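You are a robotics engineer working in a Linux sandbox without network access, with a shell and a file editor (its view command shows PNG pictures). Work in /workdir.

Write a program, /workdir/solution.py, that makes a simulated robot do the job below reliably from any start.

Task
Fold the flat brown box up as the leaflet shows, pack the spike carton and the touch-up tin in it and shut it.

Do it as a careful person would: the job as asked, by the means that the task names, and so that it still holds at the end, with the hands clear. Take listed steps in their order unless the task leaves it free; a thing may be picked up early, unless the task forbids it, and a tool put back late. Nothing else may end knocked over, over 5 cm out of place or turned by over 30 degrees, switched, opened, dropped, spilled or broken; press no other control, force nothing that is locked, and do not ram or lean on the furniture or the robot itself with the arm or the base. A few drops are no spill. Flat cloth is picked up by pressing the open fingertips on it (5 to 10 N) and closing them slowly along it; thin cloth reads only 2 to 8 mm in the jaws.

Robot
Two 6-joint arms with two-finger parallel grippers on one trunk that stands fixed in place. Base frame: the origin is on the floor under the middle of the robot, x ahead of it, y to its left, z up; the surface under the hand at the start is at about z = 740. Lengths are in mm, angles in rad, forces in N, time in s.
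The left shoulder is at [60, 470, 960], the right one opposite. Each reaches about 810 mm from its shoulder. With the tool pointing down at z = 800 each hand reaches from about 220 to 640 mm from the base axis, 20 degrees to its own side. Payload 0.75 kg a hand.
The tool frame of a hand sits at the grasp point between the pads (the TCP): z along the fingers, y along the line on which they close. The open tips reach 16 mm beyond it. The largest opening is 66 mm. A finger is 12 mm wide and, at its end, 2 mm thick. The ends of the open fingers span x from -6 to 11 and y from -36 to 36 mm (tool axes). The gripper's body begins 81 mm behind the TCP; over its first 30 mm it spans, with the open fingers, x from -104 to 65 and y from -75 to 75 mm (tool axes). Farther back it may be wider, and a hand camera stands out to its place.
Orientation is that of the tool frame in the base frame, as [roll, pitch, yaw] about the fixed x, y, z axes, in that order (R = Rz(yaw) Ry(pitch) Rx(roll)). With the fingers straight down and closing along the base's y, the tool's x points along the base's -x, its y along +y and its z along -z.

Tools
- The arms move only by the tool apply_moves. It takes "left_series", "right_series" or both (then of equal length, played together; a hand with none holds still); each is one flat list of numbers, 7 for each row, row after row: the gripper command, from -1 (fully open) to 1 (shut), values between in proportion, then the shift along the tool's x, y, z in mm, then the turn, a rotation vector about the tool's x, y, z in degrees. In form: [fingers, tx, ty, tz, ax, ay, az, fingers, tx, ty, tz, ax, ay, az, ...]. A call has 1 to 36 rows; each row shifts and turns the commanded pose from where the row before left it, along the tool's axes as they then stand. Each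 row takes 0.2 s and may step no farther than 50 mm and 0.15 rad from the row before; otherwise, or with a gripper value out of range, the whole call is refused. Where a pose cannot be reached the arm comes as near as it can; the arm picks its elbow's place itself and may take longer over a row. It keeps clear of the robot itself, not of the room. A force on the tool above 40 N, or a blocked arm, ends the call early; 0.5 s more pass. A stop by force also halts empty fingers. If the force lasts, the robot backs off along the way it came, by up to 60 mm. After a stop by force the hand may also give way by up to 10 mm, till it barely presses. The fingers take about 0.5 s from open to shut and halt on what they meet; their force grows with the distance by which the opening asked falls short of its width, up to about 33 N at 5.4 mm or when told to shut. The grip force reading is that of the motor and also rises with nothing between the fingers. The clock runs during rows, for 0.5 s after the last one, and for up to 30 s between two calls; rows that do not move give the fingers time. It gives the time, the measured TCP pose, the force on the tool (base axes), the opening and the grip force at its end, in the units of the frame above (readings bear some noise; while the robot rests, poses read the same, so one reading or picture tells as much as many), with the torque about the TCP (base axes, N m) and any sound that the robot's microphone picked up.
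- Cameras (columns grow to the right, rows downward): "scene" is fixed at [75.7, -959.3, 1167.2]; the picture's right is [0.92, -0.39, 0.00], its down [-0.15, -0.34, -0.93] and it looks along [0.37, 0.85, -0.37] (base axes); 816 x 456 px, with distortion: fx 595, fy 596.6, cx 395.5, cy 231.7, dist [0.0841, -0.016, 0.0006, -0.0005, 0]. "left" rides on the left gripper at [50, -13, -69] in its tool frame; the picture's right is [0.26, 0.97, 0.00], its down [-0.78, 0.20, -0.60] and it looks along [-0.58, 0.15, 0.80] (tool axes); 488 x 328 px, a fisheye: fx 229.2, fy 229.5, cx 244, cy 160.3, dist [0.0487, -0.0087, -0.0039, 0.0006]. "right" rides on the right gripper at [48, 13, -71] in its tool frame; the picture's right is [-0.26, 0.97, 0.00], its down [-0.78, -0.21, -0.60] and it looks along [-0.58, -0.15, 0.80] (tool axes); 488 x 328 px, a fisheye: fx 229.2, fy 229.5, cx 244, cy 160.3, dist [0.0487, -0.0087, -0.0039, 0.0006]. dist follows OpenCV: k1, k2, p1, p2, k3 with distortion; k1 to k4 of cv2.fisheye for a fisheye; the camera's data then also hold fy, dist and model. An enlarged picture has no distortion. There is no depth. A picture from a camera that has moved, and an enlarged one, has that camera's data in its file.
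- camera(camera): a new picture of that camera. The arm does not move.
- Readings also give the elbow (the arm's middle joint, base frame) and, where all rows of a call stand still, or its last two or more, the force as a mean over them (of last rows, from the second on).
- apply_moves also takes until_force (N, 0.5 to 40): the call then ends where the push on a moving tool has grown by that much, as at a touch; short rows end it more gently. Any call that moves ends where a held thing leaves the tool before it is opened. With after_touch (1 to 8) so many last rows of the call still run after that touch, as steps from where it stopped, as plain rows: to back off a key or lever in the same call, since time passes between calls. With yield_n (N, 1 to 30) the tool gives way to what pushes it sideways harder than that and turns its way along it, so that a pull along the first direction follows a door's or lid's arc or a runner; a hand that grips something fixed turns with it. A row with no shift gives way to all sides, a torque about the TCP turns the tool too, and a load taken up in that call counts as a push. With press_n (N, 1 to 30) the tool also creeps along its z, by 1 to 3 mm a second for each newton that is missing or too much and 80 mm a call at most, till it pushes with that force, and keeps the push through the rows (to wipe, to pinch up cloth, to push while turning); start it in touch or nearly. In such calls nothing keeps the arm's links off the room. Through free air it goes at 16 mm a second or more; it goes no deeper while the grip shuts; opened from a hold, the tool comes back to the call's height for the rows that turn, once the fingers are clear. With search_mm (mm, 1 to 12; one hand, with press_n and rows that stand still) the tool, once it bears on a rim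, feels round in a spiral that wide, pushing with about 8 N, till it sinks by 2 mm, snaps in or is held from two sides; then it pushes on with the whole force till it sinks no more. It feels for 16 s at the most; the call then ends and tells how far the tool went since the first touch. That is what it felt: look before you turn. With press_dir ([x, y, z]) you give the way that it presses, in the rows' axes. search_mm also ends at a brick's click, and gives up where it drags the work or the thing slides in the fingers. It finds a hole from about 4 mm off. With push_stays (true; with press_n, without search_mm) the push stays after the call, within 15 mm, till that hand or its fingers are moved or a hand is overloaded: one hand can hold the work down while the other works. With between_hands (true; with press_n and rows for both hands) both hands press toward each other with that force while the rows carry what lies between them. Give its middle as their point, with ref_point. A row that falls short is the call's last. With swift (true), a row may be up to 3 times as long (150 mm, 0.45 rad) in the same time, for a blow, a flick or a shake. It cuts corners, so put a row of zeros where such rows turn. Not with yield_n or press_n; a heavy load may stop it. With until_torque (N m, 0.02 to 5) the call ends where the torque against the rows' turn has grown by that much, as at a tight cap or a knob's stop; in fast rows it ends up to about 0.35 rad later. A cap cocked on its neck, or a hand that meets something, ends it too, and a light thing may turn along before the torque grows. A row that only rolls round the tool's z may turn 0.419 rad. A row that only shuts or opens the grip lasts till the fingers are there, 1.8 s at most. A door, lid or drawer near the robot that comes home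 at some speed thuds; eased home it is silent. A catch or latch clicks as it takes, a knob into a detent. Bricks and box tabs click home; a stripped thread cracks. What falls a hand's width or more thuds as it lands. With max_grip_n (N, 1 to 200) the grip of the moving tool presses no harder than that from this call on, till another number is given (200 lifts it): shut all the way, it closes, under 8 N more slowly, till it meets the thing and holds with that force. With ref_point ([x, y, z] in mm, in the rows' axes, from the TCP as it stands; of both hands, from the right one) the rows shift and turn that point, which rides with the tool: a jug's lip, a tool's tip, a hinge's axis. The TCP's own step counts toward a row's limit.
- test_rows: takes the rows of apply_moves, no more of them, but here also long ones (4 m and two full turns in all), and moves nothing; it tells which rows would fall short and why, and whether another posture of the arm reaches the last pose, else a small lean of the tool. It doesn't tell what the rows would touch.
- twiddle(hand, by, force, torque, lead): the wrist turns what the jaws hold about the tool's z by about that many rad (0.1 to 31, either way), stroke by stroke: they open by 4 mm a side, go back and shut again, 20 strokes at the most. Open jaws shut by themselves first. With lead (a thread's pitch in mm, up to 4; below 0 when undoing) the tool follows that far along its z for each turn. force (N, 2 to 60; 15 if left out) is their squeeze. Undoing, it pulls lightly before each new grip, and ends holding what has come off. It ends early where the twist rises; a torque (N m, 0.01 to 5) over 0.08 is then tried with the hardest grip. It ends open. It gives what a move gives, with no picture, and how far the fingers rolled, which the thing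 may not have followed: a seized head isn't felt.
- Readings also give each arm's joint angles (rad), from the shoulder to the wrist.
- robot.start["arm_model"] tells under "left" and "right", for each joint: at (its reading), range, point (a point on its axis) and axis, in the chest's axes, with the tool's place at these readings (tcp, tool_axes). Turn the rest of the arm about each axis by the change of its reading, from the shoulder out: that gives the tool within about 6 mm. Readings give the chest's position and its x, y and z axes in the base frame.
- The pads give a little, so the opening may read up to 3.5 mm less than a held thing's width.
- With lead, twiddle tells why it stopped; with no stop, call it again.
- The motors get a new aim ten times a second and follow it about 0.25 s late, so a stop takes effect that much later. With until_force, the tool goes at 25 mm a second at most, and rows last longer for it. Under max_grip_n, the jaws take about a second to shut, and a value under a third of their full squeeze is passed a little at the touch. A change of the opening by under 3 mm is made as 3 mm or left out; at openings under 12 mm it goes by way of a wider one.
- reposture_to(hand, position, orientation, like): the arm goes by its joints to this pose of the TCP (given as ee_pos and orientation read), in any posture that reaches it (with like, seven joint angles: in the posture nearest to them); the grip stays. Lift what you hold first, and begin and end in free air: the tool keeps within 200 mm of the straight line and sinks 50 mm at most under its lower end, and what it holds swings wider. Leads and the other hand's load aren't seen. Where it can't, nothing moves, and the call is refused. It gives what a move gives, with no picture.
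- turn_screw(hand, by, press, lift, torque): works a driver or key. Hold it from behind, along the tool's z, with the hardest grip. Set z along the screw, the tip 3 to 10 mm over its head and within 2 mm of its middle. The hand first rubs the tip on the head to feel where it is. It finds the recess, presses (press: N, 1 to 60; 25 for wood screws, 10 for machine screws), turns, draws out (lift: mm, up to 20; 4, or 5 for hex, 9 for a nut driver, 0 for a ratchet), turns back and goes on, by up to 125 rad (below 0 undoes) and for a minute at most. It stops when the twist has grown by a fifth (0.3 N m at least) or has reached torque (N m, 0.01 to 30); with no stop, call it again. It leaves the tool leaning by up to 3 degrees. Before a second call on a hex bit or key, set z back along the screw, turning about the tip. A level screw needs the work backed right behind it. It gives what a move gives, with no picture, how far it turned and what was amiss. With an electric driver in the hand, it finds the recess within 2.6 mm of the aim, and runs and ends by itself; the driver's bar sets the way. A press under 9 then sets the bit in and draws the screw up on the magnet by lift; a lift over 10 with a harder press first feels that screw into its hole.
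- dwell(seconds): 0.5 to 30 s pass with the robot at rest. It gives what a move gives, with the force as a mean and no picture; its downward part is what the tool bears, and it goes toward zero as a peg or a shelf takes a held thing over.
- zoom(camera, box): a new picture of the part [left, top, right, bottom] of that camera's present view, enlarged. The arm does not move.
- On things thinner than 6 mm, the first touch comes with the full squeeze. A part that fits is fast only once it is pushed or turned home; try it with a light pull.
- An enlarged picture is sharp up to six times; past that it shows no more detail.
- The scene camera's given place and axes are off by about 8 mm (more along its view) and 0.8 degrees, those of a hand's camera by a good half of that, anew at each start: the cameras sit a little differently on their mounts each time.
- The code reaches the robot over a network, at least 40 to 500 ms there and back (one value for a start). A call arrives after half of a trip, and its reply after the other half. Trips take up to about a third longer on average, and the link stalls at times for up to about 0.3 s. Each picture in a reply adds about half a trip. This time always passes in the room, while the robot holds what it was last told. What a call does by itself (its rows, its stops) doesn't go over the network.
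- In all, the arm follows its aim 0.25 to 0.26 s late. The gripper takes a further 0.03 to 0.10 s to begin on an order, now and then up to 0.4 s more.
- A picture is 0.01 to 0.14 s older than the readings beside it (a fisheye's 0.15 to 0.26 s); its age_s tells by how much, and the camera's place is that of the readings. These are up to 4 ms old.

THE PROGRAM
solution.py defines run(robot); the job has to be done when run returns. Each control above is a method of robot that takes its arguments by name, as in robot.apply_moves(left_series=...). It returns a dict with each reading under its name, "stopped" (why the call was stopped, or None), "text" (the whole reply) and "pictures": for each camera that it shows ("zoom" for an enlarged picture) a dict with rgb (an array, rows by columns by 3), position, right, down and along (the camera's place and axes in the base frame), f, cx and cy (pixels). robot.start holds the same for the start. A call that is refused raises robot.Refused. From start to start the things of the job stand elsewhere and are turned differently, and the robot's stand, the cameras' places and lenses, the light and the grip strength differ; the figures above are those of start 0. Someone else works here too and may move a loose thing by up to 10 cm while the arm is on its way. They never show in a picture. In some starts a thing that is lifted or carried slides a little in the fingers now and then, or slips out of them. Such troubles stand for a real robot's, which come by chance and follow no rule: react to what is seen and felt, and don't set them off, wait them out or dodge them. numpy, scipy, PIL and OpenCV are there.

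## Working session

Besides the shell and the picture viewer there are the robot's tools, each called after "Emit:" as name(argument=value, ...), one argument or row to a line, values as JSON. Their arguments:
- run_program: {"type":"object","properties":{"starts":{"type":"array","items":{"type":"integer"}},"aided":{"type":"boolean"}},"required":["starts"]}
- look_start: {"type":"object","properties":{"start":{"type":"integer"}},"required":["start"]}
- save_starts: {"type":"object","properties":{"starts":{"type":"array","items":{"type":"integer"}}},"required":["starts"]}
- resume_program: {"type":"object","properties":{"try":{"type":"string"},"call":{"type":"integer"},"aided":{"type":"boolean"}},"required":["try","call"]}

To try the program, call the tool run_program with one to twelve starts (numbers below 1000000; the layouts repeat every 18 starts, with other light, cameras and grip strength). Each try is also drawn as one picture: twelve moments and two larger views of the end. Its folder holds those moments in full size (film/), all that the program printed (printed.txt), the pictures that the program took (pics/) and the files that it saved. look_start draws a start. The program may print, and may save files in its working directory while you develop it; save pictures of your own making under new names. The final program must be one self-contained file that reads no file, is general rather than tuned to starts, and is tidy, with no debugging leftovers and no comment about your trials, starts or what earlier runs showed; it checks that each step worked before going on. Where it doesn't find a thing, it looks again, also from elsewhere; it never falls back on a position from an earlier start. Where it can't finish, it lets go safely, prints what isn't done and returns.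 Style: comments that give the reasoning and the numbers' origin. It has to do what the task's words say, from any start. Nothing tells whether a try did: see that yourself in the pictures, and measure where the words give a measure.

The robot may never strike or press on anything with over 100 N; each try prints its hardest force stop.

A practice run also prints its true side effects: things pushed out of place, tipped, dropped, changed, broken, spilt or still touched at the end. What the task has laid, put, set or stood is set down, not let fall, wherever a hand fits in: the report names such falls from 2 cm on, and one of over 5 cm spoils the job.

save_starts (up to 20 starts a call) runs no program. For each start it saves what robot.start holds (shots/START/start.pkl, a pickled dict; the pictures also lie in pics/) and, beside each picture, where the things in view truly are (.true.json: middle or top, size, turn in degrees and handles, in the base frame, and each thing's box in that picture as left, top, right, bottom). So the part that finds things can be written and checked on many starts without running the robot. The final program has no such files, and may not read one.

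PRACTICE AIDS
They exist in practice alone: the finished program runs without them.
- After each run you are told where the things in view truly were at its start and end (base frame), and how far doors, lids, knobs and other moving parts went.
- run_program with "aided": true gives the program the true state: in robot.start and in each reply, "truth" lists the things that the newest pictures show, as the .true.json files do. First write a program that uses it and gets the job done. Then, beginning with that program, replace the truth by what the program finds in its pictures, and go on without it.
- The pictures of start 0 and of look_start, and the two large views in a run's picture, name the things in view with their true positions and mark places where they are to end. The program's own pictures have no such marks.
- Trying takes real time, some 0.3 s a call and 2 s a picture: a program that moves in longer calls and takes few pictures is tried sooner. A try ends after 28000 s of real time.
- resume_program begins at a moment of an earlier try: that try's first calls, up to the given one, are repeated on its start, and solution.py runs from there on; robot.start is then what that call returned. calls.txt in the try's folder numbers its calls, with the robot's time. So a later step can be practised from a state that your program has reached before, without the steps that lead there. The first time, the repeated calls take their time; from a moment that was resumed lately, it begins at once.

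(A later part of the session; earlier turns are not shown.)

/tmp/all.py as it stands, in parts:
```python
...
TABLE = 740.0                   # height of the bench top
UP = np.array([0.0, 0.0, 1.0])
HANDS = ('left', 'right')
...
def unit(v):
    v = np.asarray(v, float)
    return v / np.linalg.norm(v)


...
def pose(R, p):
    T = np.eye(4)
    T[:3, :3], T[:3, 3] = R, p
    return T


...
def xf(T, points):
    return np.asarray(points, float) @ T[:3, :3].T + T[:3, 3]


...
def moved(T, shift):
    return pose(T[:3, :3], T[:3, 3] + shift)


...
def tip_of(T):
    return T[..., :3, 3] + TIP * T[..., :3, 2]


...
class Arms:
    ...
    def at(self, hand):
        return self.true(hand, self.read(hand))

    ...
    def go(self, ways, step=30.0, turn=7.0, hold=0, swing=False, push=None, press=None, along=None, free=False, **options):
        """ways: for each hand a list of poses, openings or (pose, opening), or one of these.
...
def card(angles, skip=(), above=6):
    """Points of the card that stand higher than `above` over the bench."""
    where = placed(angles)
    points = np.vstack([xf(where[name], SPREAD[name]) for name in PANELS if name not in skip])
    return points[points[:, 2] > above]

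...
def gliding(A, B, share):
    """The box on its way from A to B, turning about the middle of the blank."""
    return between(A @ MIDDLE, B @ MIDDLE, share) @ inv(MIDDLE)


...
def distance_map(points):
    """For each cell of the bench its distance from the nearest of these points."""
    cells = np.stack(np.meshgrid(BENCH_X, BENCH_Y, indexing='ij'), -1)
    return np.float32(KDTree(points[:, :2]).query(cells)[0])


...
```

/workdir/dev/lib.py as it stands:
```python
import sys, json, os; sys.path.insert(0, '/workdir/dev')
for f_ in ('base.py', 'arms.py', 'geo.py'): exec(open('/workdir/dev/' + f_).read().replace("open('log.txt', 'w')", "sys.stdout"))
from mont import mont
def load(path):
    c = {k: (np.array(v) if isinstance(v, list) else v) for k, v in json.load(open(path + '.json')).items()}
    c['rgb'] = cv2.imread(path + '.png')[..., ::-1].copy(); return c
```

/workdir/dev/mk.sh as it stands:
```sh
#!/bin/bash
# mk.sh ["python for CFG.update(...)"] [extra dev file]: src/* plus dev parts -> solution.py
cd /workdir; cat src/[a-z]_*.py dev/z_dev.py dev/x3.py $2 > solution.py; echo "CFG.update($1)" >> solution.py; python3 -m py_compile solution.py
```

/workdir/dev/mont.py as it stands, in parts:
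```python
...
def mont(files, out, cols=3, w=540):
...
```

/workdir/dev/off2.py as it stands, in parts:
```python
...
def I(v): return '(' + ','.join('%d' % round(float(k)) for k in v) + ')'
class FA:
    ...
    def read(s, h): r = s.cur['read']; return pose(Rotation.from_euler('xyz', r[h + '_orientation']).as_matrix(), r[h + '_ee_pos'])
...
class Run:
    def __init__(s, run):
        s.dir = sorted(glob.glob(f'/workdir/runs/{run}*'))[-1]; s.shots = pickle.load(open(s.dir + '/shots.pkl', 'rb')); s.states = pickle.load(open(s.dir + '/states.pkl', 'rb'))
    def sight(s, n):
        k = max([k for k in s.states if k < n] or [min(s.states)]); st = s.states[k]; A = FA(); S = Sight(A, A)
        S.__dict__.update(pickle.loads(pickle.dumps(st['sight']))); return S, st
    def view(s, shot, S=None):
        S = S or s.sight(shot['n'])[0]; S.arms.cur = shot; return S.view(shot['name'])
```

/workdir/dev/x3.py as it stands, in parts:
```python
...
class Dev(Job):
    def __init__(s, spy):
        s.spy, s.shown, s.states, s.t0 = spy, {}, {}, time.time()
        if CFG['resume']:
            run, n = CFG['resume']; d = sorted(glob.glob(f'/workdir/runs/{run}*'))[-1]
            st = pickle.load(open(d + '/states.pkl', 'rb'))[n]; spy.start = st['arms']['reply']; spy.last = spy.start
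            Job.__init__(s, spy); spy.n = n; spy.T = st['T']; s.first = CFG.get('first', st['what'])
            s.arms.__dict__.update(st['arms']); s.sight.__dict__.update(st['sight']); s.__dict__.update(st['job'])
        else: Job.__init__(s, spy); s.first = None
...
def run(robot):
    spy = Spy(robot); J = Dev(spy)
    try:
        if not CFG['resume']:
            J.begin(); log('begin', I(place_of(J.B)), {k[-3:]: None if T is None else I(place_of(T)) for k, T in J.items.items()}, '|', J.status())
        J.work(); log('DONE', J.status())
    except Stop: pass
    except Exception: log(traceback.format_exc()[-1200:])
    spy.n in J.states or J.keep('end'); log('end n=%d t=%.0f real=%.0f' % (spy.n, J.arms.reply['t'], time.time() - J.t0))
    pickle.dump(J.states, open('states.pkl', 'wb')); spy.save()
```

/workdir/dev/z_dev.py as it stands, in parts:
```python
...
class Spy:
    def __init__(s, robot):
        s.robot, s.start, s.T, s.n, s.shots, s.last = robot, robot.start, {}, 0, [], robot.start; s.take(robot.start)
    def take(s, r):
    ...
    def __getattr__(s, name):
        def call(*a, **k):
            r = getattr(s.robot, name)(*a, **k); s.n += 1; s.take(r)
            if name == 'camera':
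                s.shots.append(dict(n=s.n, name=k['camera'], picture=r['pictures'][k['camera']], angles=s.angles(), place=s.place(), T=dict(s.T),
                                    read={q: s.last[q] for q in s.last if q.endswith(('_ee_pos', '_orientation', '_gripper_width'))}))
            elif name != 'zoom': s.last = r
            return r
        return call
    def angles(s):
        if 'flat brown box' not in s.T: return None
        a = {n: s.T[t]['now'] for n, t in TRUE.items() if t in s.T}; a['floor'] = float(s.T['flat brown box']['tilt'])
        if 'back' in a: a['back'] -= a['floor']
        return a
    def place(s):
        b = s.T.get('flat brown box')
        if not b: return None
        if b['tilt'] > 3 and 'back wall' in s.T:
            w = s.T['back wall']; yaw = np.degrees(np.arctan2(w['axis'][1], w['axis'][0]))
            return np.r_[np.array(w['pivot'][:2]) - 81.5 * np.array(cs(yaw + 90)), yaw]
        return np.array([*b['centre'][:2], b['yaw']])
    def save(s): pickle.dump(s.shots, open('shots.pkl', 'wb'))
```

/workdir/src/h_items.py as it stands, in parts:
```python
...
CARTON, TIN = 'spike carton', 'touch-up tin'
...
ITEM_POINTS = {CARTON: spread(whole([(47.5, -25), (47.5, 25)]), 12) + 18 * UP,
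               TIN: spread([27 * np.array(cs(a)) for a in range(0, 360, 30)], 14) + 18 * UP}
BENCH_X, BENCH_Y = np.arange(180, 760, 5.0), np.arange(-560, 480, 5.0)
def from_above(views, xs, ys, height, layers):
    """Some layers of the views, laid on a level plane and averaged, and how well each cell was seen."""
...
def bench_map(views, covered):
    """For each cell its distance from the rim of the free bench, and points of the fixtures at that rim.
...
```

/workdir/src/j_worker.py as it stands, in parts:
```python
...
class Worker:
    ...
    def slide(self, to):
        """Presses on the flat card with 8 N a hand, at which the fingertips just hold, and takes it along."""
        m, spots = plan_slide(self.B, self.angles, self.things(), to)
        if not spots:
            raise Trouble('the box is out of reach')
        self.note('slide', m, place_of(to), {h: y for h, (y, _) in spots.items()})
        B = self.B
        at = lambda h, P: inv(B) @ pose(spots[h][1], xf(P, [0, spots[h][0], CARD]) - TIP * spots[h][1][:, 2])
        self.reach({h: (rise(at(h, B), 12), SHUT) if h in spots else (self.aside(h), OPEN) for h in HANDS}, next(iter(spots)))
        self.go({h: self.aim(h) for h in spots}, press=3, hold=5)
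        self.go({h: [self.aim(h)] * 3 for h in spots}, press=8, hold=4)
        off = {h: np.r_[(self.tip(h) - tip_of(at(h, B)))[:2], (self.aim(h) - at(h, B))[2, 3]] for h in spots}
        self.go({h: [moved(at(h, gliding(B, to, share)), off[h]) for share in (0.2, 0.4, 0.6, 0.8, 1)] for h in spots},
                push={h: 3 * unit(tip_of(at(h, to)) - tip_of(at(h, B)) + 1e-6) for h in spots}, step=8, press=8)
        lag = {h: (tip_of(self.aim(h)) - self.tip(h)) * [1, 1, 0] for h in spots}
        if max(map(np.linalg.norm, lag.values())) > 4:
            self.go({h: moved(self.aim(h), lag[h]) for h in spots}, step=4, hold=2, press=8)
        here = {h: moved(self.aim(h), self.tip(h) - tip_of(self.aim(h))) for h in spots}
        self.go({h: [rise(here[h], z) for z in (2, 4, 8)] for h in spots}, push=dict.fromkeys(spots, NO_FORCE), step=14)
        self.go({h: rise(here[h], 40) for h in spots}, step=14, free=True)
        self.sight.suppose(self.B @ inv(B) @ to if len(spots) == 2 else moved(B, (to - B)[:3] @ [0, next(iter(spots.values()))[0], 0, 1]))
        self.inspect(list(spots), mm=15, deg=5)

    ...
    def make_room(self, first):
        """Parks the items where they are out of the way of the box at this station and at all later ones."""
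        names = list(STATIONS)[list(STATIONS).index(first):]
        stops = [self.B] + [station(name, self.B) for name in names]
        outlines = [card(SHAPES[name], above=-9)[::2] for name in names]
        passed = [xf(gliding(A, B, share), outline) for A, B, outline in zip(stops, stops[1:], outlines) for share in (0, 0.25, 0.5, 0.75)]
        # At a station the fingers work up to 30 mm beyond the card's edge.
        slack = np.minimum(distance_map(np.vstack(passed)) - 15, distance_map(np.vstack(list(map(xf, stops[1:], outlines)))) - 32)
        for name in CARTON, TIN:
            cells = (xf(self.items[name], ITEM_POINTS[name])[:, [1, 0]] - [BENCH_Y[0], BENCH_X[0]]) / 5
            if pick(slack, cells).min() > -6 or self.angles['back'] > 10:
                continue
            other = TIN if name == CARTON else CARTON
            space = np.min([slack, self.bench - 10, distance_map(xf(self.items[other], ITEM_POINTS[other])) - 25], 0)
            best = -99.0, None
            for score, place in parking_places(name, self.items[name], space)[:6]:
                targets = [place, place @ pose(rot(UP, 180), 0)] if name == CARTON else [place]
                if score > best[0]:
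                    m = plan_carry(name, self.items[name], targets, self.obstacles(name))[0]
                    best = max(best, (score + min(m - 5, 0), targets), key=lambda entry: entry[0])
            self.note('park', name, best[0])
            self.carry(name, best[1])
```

```bash
cd /workdir; ls runs/080_start0; sed -n 30,42p runs/080_start0/calls.txt | cut -c1-400; cat dev/rec.py | head -30; for s in 5 8 17; do echo; echo start $s; cut -c1-220 runs/080_start$s/log.txt | awk '/==== far/{exit}1' | head -48; done
```

```text
calls.txt
film
film.png
log.txt
pics
printed.txt
shots.pkl
solution.py
states.pkl
30 53.9 s apply_moves
31 56.2 s apply_moves
32 56.4 s camera
33 59.5 s apply_moves
34 59.6 s camera
35 61.0 s apply_moves
36 62.9 s apply_moves
37 65.0 s apply_moves
38 70.6 s apply_moves
39 72.3 s apply_moves
40 73.7 s apply_moves
41 75.4 s apply_moves
42 76.7 s apply_moves
"""rec.py RUN FROM TO: measured tips, commanded offsets and the true box per call"""
exec(open('/workdir/dev/lib.py').read())
import glob
R=pickle.load(open(glob.glob('/workdir/runs/%s*/rec.pkl'%sys.argv[1])[-1],'rb'))
for n,cmd,aim,r in R:
    if int(sys.argv[2])<=n<=int(sys.argv[3]):
        b=[t for t in r.get('truth') or [] if t['name']=='flat brown box']; o='%d '%n
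        for h in SIDES:
            T=pose(Rot.from_euler('xyz',r[h+'_orientation']).as_matrix(),r[h+'_ee_pos']); p=xf(T,[0,0,16])
            o+='%s %s c%s F%s '%(h[0],I(p-[0,0,740]),I(xf(cmd[h],[0,0,16])-p),I(r[h+'_ft_force']))
        print(o,(I(b[0]['centre']),b[0]['yaw']) if b else '')

start 5
begin (473,-119,-177) {'ton': '(403,143,-43)', 'tin': '(599,99,0)'} | box(474,-116,-177) ton(405,150,750,-43,0) tin(600,105,750,0,0)

10 ==== near side  t=11 real=21
10 park spike carton 7.9 | 
10 carry spike carton 23.4 L(112,-244,159)(0,-3,-8) w66 f(-6,5,0) (555,205,-90) | 
12 item spike carton (402,145,-43) | 
15 grip L(56,-268,4)(-1,0,-1) w49 f(4,-6,2) | 
18 down L(-96,-321,4)(2,-1,0) w49 f(-5,3,5) | ton(553,210,751,-90,2)
21 item spike carton (551,208,-90) | 
21 slide 31.7 (415,-50,-166) {'left': -110, 'right': 170} | 
23 look l 1.00/72 err(-1,-2,0) d(0,-1,0) | 
33 look ls 0.97/80,1.00/231 err(-1,-1,1) d(-22,4,-6) | box(438,-46,-173)d(32,-72,4)
33 plan m=11 right along(86,0) side0 flip1 | 
35 look r 0.94/124 err(-1,-2,1) d(0,0,0) | 
38 hold L(-10,-19,1)(-2,-4,-1) w0 f(3,-4,29) | 
39 level -1.2 | 
40 edge R(106,6,6)(0,8,0) w66 f(12,7,6) | 
41 trouble stopped in row 4 (left hand): the force on the tool passed its limit at 40 N (the readings are from after the stop); the commanded pose is now the measured one | box(440,-45,-173)d(-2,-1,0)
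56 item spike carton (550,204,-90) | 
56 item touch-up tin (601,100,0) | 

56 ==== near side  t=98 real=119
56 plan m=11 right along(86,0) side0 flip1 | 
58 look r 0.94/127 err(1,-3,1) d(0,0,0) | 
61 hold L(-8,-19,0)(0,-4,0) w0 f(5,-7,30) | 
62 level -1.8 | 
63 edge R(107,6,5)(0,8,0) w66 f(13,8,7) | 
64 push R(104,6,6)(-1,8,1) w66 f(24,9,4) | box(443,-43,-172)d(-3,-2,1)
65 lifted R(67,8,58)(-20,10,16) w66 f(8,-2,5) | S+=71 box(445,-42,-172)d(-2,-1,0)
68 set R(116,-3,11)(-1,-1,1) w66 f(1,1,1) | S+=35
70 over R(43,3,34)(-5,5,2) w25 f(3,1,9) | S+=136 fe+=-2 be+=-2
71 pressed R(41,3,31)(-5,5,3) w24 f(3,-1,13) | S+=142 fe+=-14 be+=-14
72 pressed R(35,3,20)(-6,5,3) w24 f(7,-1,18) | S+=161 fe+=-77 be+=-77
80 look rs 1.00/144,0.99/184 err(0,-4,1) d(-4,-1,1) | S+=94 fe+=-41 be+=-41


start 8
begin (408,-272,44) {'ton': '(474,119,146)', 'tin': '(353,99,0)'} | box(413,-267,44) ton(475,124,750,147,0) tin(355,104,750,0,0)

10 ==== near side  t=10 real=16
10 park spike carton -10.0 | 
10 carry spike carton 11.9 L(225,316,174)(0,0,0) w66 f(1,-8,0) (605,140,180) | 
12 item spike carton (479,118,146) | 
15 grip L(325,225,5)(2,-3,0) w49 f(0,3,4) | ton(478,125,750,146,0)
18 down L(430,155,10)(-1,-1,0) w49 f(0,-4,5) | ton(599,147,750,-179,0)
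21 item spike carton (611,140,-179) | 
21 park touch-up tin -8.0 | 
21 carry touch-up tin 10.4 L(432,157,89)(1,1,0) w60 f(-1,-2,-3) (605,50,-30) | 
23 item touch-up tin (358,103,0) | 
26 grip L(230,298,7)(1,-3,2) w52 f(1,4,8) | 
29 down L(366,89,7)(-1,-1,0) w52 f(-1,9,3) | tin(601,59,751,0,0)
32 item touch-up tin (603,50,0) | 
32 slide 30.5 (415,-50,14) {'right': -30, 'left': 230} | 
35 look r 1.00/67 err(-5,-6,0) d(-1,0,0) | 
39 trouble stopped in row 19 (left hand): the force on the tool passed its limit at 42 N (the readings are from after the stop); the commanded pose is now the measured one | box(418,-221,46)d(36,30,2)
54 item spike carton (598,140,-179) | 
54 item touch-up tin (600,51,0) | 

54 ==== near side  t=83 real=102
54 park spike carton -8.5 | 
54 carry spike carton 18.8 L(204,286,171)(-3,0,0) w66 f(1,-7,-1) (605,140,180) | 
56 item spike carton (608,140,-179) | 
59 grip L(405,107,7)(2,-3,2) w49 f(-1,8,6) | 
62 down L(401,112,7)(0,0,0) w49 f(-1,8,6) | ton(593,149,750,180,0)
65 item spike carton (597,141,178) | 
65 slide 33.0 (415,-50,14) {'right': -30, 'left': 230} | 
67 look r 1.00/66 err(-5,-6,0) d(0,0,0) | 
77 look rs 0.80/71,0.79/241 err(-4,-6,-1) d(3,-17,5) | box(426,-60,20)d(121,106,-26)
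77 plan m=23 right along(-86,36) side0 flip1 | 
79 look r 0.63/138 err(-2,-4,-1) d(2,1,0) | 
82 hold L(11,54,8)(2,3,0) w0 f(0,-4,28) | 
83 level 0.9 | 
84 edge R(-106,29,8)(1,-9,0) w66 f(-13,-4,7) | 
85 push R(-103,29,9)(1,-9,1) w66 f(-23,-6,2) | box(429,-58,20)d(4,1,0)
86 lifted R(-72,29,57)(15,-9,13) w66 f(-8,0,6) | S-=65 box(431,-58,21)d(2,-1,1)
89 set R(-118,37,13)(0,-1,0) w66 f(-3,-3,1) | S-=32
91 over R(-45,34,37)(4,-4,2) w25 f(-1,0,6) | S-=134
92 pressed R(-44,34,32)(2,-4,1) w24 f(-3,0,13) | S-=140 fe-=-11 be-=-11
93 pressed R(-37,34,21)(3,-4,2) w25 f(-8,-1,20) | S-=161 fe-=-77 be-=-77
101 look rs 0.72/144,0.87/257 err(-4,-5,-1) d(3,1,1) | S-=93 fe-=-40 be-=-40


start 17
begin (485,-194,169) {'ton': '(567,61,18)', 'tin': '(377,72,0)'} | box(482,-186,169) ton(564,74,750,19,0) tin(375,83,750,0,0)

10 ==== near side  t=12 real=19
10 park spike carton -5.6 | 
10 carry spike carton -0.0 L(186,-271,173)(-1,1,0) w66 f(-6,4,-1) (610,130,0) | 
12 item spike carton (564,62,18) | 
15 grip L(-32,-266,6)(0,2,-2) w49 f(-1,0,-1) | ton(565,71,750,19,0)
18 down L(-65,-343,8)(1,-1,0) w49 f(7,-4,5) | ton(610,141,750,1,1)
21 item spike carton (614,129,2) | 
21 park touch-up tin -7.0 | 
21 carry touch-up tin 19.5 L(-69,-340,90)(-3,3,2) w60 f(1,0,-4) (230,135,0) | 
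23 item touch-up tin (378,74,0) | 
26 grip L(158,-242,4)(1,1,-1) w52 f(2,-1,2) | 
29 down L(316,-278,5)(2,-2,0) w52 f(-1,0,1) | tin(226,144,752,0,0)
32 item touch-up tin (230,137,0) | 
32 slide -2 (415,-50,-166) {'right': 170} | 
34 look r 1.00/78 err(3,-8,0) d(1,0,0) | 
44 look rs 0.95/88,1.00/236 err(4,-8,0) d(-12,17,-3) | box(492,-59,166)d(14,-127,-3) ton(611,145,750,-3,0)
44 slide 31.7 (415,-50,-166) {'left': -110, 'right': 170} | 
46 look l 1.00/67 err(3,-7,0) d(1,-1,0) | 
50 trouble stopped in row 19 (left hand): the force on the tool passed its limit at 40 N (the readings are from after the stop); the commanded pose is now the measured one | box(483,-51,168)d(11,-6,2) ton(611,150,750,-9,
65 item spike carton (612,140,-10) | 
65 item touch-up tin (231,135,0) | 

65 ==== near side  t=123 real=132
65 park spike carton -10.9 | 
65 carry spike carton 20.5 L(169,-144,166)(0,2,-3) w66 f(-7,4,-1) (555,190,0) | 
67 item spike carton (611,140,-10) | 
70 grip L(-87,-218,6)(0,0,-2) w49 f(10,-4,3) | 
73 down L(-20,-257,6)(2,0,0) w49 f(4,-2,7) | ton(553,198,750,0,0)
76 item spike carton None | ton(583,530,10,-5,180) HEARD thud, thud
76 trouble the spike carton is not where it was | 
91 item spike carton None | 
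91 item touch-up tin (231,134,0) | 
Traceback (most recent call last):
  File "solution.py", line 1788, in run
    J.work(); log('DONE', J.status())
    ~~~~~~^^
  File "solution.py", line 1684, in work
    raise Trouble(f'not done: {what}')
<run_path>.Trouble: not done: near side

end n=91 t=168 real=188
```

```bash
cd /workdir; ls runs/080_start10/pics | head -30; ls runs/080_start10/film; cat runs/080_start10/printed.txt | head; cat dev/mont.py; python3 dev/mont.py 3 520 runs/080_start10/pics/012_left.png runs/080_start10/pics/033_left.png runs/080_start10/film/0[0-3]*.png
```

```text
000_left.json
000_left.png
000_right.json
000_right.png
000_scene.json
000_scene.png
002_left.json
002_left.png
003_right.json
003_right.png
006_left.json
006_left.png
007_right.json
007_right.png
009_left.json
009_left.png
010_right.json
010_right.png
011_scene.json
011_scene.png
014_left.json
014_left.png
028_left.json
028_left.png
029_right.json
029_right.png
031_left.json
031_left.png
033_right.json
033_right.png
00_0s.png
01_12s.png
02_25s.png
03_38s.png
04_47s.png
05_57s.png
06_75s.png
07_88s.png
08_100s.png
09_113s.png
10_127s.png
11_128s.png
import sys, glob, cv2, numpy as np
def mont(files, out, cols=3, w=540):
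    ims=[cv2.imread(f) if isinstance(f,str) else f for f in files]
    ims=[cv2.resize(i,(w,int(i.shape[0]*w/i.shape[1])),interpolation=cv2.INTER_AREA if i.shape[1]>w else cv2.INTER_CUBIC) for i in ims]
    for i,f in zip(ims,files):
        if isinstance(f,str): cv2.putText(i,f.split('/')[-1][:-4],(3,14),0,0.5,(0,255,255),1)
    rows=[]
    for a in range(0,len(ims),cols):
        r=ims[a:a+cols]; h=max(i.shape[0] for i in r)
        r=[np.pad(i,((0,h-i.shape[0]),(0,0),(0,0))) for i in r]+[np.zeros((h,w,3),np.uint8)]*(cols-len(r))
        rows.append(np.hstack(r))
    m=np.vstack(rows); m=(255*(m/255.)**0.7).astype(np.uint8)
    cv2.imwrite(out,m)
if __name__=='__main__':
    mont(sys.argv[3:], '/tmp/m.png', int(sys.argv[1]), int(sys.argv[2]))[ WARN:0@0.014] global loadsave.cpp:275 findDecoder imread_('runs/080_start10/pics/012_left.png'): can't open/read file: check file path/integrity
[ WARN:0@0.014] global loadsave.cpp:275 findDecoder imread_('runs/080_start10/pics/033_left.png'): can't open/read file: check file path/integrity
Traceback (most recent call last):
  File "/workdir/dev/mont.py", line 15, in <module>
    mont(sys.argv[3:], '/tmp/m.png', int(sys.argv[1]), int(sys.argv[2]))
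    ~~~~^^^^^^^^^^^^^^^^^^^^^^^^^^^^^^^^^^^^^^^^^^^^^^^^^^^^^^^^^^^^^^^^
  File "/workdir/dev/mont.py", line 4, in mont
    ims=[cv2.resize(i,(w,int(i.shape[0]*w/i.shape[1])),interpolation=cv2.INTER_AREA if i.shape[1]>w else cv2.INTER_CUBIC) for i in ims]
                             ^^^^^^^
AttributeError: 'NoneType' object has no attribute 'shape'
```

```bash
cd /workdir; ls runs/080_start10/pics | grep png | tr '\n' ' '; python3 dev/mont.py 3 560 runs/080_start10/pics/014_left.png runs/080_start10/film/0[1-2]*.png runs/080_start10/film/0[6-8]*.png
```

```text
000_left.png 000_right.png 000_scene.png 002_left.png 003_right.png 006_left.png 007_right.png 009_left.png 010_right.png 011_scene.png 014_left.png 028_left.png 029_right.png 031_left.png 033_right.png 035_left.png 036_right.png 037_scene.png 040_left.png 052_left.png 054_left.png 066_left.png 069_right.png 084_left.png 085_right.png 087_left.png 088_right.png 091_left.png 092_right.png 093_scene.png 
```

View /tmp/m.png

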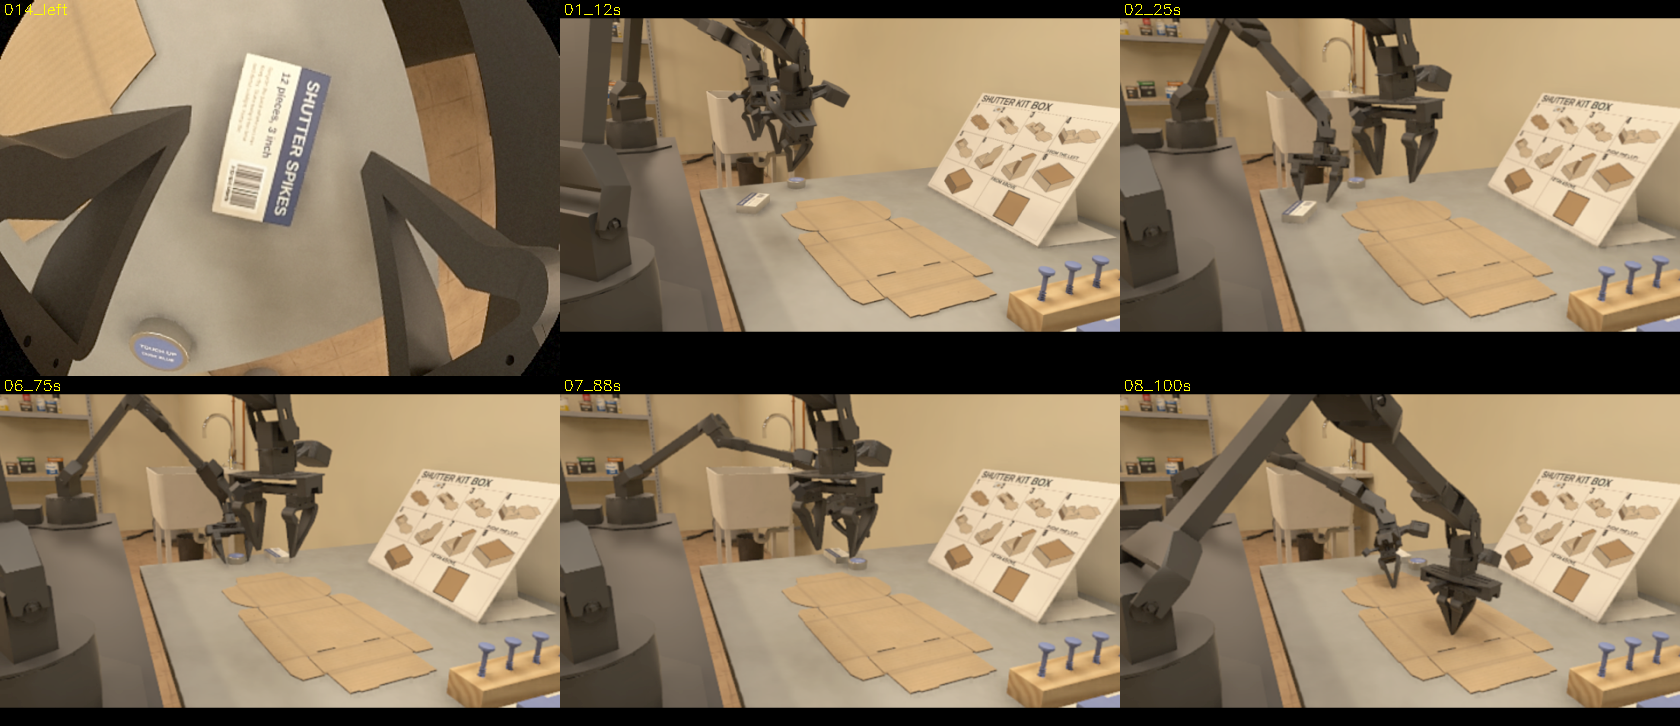

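```bash
cd /workdir; cat > dev/bm.py <<'E'
exec(open('/workdir/dev/off2.py').read())
ims=[]
for st in sys.argv[2].split(','):
    R=Run(f'{sys.argv[1]}_start{st}'); S,state=R.sight(11); J=state['job']
    views=[R.view(s,S) for s in R.shots[:7]]
    xs,ys=np.arange(150,800,2.0),np.arange(-600,520,2.0)
    rgb={id(v):s['picture']['rgb'].astype(np.float32) for v,s in zip(views,R.shots)}
    top=from_above(views,xs,ys,0,lambda v:[rgb[id(v)][...,k] for k in (2,1,0)])[0]
    top=np.ascontiguousarray(np.clip(top,0,255).astype(np.uint8))
    bench,fix=bench_map(views,np.vstack([xf(state['arms']['frame'],card({},above=-9))]+[xf(T,ITEM_POINTS[n]) for n,T in J['items'].items()]))
    cs_,_=cv2.findContours(np.uint8(bench>0),cv2.RETR_LIST,cv2.CHAIN_APPROX_NONE)
    for c in cs_:
        p=np.c_[(BENCH_Y[c[:,0,0]]-ys[0])/2,(BENCH_X[c[:,0,1]]-xs[0])/2].astype(np.int32); cv2.polylines(top,[p],True,(0,255,0),1)
    for p in fix: cv2.circle(top,(int((p[1]-ys[0])/2),int((p[0]-xs[0])/2)),1,(0,0,255),-1)
    top=np.ascontiguousarray(top[::-1,::-1])
    for y in range(-500,501,100): cv2.putText(top,str(y),(int((ys[-1]-y)/2)-12,320),0,0.35,(255,255,0),1)
    for x in range(200,800,100): cv2.putText(top,str(x),(0,int((xs[-1]-x)/2)+3),0,0.35,(255,255,0),1)
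    cv2.putText(top,st,(30,14),0,0.5,(0,255,255),1); ims.append(top)
mont(ims,'/tmp/m.png',3,560)
E
python3 dev/bm.py 080 0,1,4,5,7,8,10,11,13,15,16,17
```

```text
(no output)
```

View /tmp/m.png

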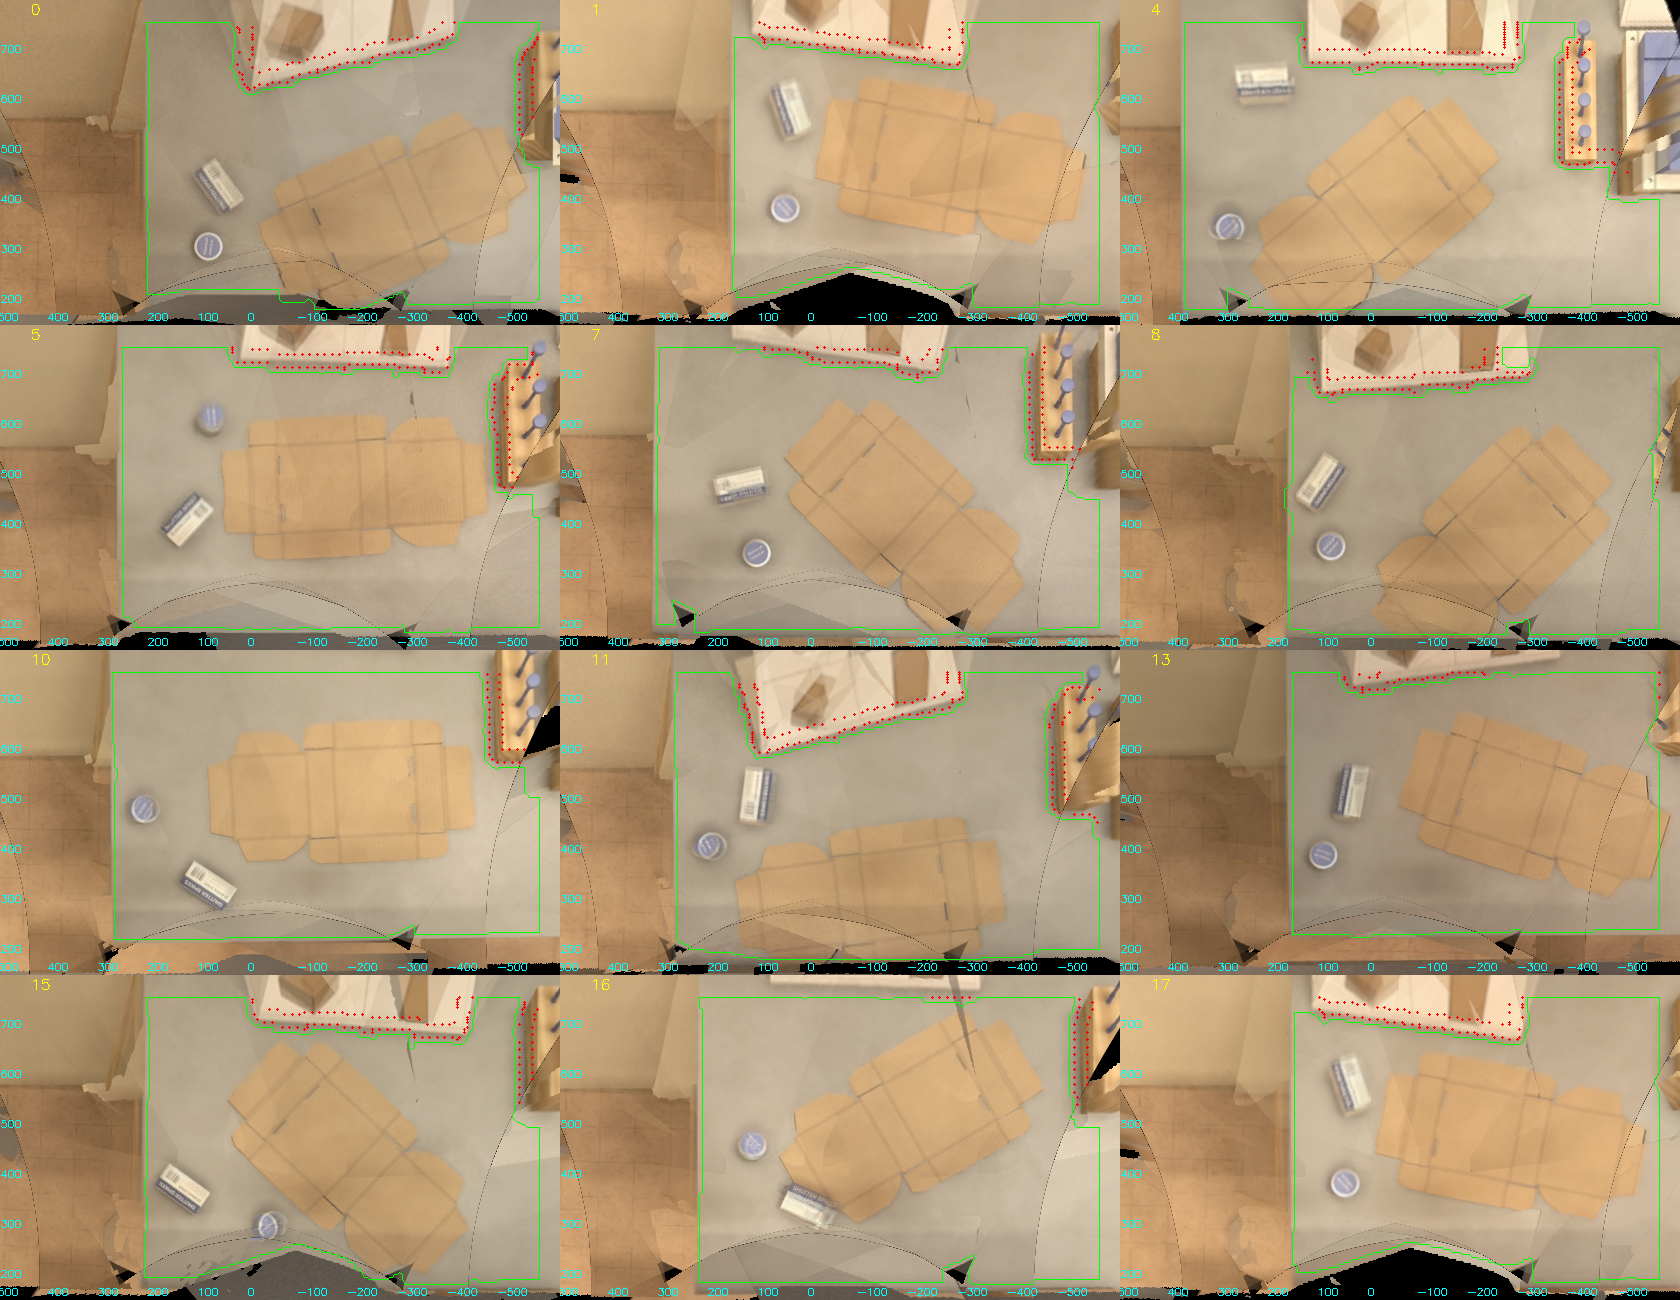

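```bash
cd /workdir; python3 - <<'E'
import re
s=open('dev/z_dev.py').read()
s=s.replace("s.robot, s.start, s.T, s.n, s.shots, s.last = robot, robot.start, {}, 0, [], robot.start;","s.robot, s.start, s.T, s.n, s.shots, s.last, s.rec, s.job = robot, robot.start, {}, 0, [], robot.start, [], None;")
s=s.replace("            elif name != 'zoom': s.last = r\n","""            elif name != 'zoom':
                s.last = r; A = s.job.arms
                s.rec.append(dict(n=s.n, r={q: r[q] for q in r if q not in ('pictures', 'truth')}, sent=dict(A.sent), goal=dict(A.goal), load=dict(A.load), frame=A.frame, offset=dict(A.offset),
                                  opts={q: len(v) // 7 if 'series' in q else v for q, v in k.items()}, angles=s.angles(), place=s.place(), items={q: s.T.get(q) for q in (CARTON, TIN)}))
""")
s=s.replace("pickle.dump(s.shots, open('shots.pkl', 'wb'))","pickle.dump(s.shots, open('shots.pkl', 'wb')); pickle.dump(s.rec, open('rec.pkl', 'wb'))")
open('dev/z_dev.py','w').write(s)
s=open('dev/x3.py').read()
s=s.replace("J = Dev(spy)\n","J = Dev(spy); spy.job = J\n")
s=s.replace("d = sorted(glob.glob(f'/workdir/runs/{run}*'))[-1]","d = (glob.glob(f'/workdir/runs/{run}') or sorted(glob.glob(f'/workdir/runs/{run}_*')))[-1]")
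open('dev/x3.py','w').write(s)
s=open('dev/off2.py').read()
s=s.replace("sorted(glob.glob(f'/workdir/runs/{run}*'))[-1]","(glob.glob(f'/workdir/runs/{run}') or sorted(glob.glob(f'/workdir/runs/{run}_*')))[-1]")
open('dev/off2.py','w').write(s)
E
cat > dev/rc.py <<'E'
"""rc.py RUN FROM TO: per call: measured tip (base), command - measured, force reading, true box"""
exec(open('/workdir/dev/off2.py').read())
d=(glob.glob(f'/workdir/runs/{sys.argv[1]}') or sorted(glob.glob(f'/workdir/runs/{sys.argv[1]}_*')))[-1]; old={}
for e in pickle.load(open(d+'/rec.pkl','rb')):
    r=e['r']; o='%d '%e['n']; now={'box':I(e['place']), **{k[-3:]:I(np.r_[t.get('centre',t.get('top')),t.get('yaw',0)*(k==CARTON)]) for k,t in e['items'].items() if t}}
    for h in HANDS:
        T=pose(Rotation.from_euler('xyz',r[h+'_orientation']).as_matrix(),r[h+'_ee_pos']); p=tip_of(T)
        if h+'_series' in e['opts'] or np.linalg.norm(e['load'][h])>0: o+='%s%s%s c%s F%s '%(h[0].upper(),e['opts'].get(h+'_series',''),I(p-TABLE*UP),I(tip_of(e['sent'][h])-p),I(r[h+'_ft_force']))
    o+=' '.join('%s=%s'%(k,v) for k,v in e['opts'].items() if 'series' not in k and 'dir' not in k)+' '+' '.join(k+v for k,v in now.items() if old.get(k)!=v)+(' STOP' if r['stopped'] else ''); old=now
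    if int(sys.argv[2])<=e['n']<=int(sys.argv[3]): print(o)
E
python3 - <<'E'
s=open('/workdir/src/j_worker.py').read()
s=s.replace("""            space = np.min([slack, self.bench - 10, distance_map(xf(self.items[other], ITEM_POINTS[other])) - 25], 0)
""","""            space = np.minimum(slack, distance_map(xf(self.items[other], ITEM_POINTS[other])) - 25)
            space[self.bench < 12] = -999
""")
s=s.replace("""        self.go({h: [moved(at(h, gliding(B, to, share)), off[h]) for share in (0.2, 0.4, 0.6, 0.8, 1)] for h in spots},
                push={h: 3 * unit(tip_of(at(h, to)) - tip_of(at(h, B)) + 1e-6) for h in spots}, step=8, press=8)
""","""        for share in np.arange(1, 9) / 8:
            self.go({h: moved(at(h, gliding(B, to, share)), off[h]) for h in spots},
                    push={h: 3 * unit(tip_of(at(h, to)) - tip_of(at(h, B)) + 1e-6) for h in spots}, step=8, press=8)
""")
open('/workdir/src/j_worker.py','w').write(s)
E
dev/mk.sh "stop='far side'"
```

```text
(no output)
```

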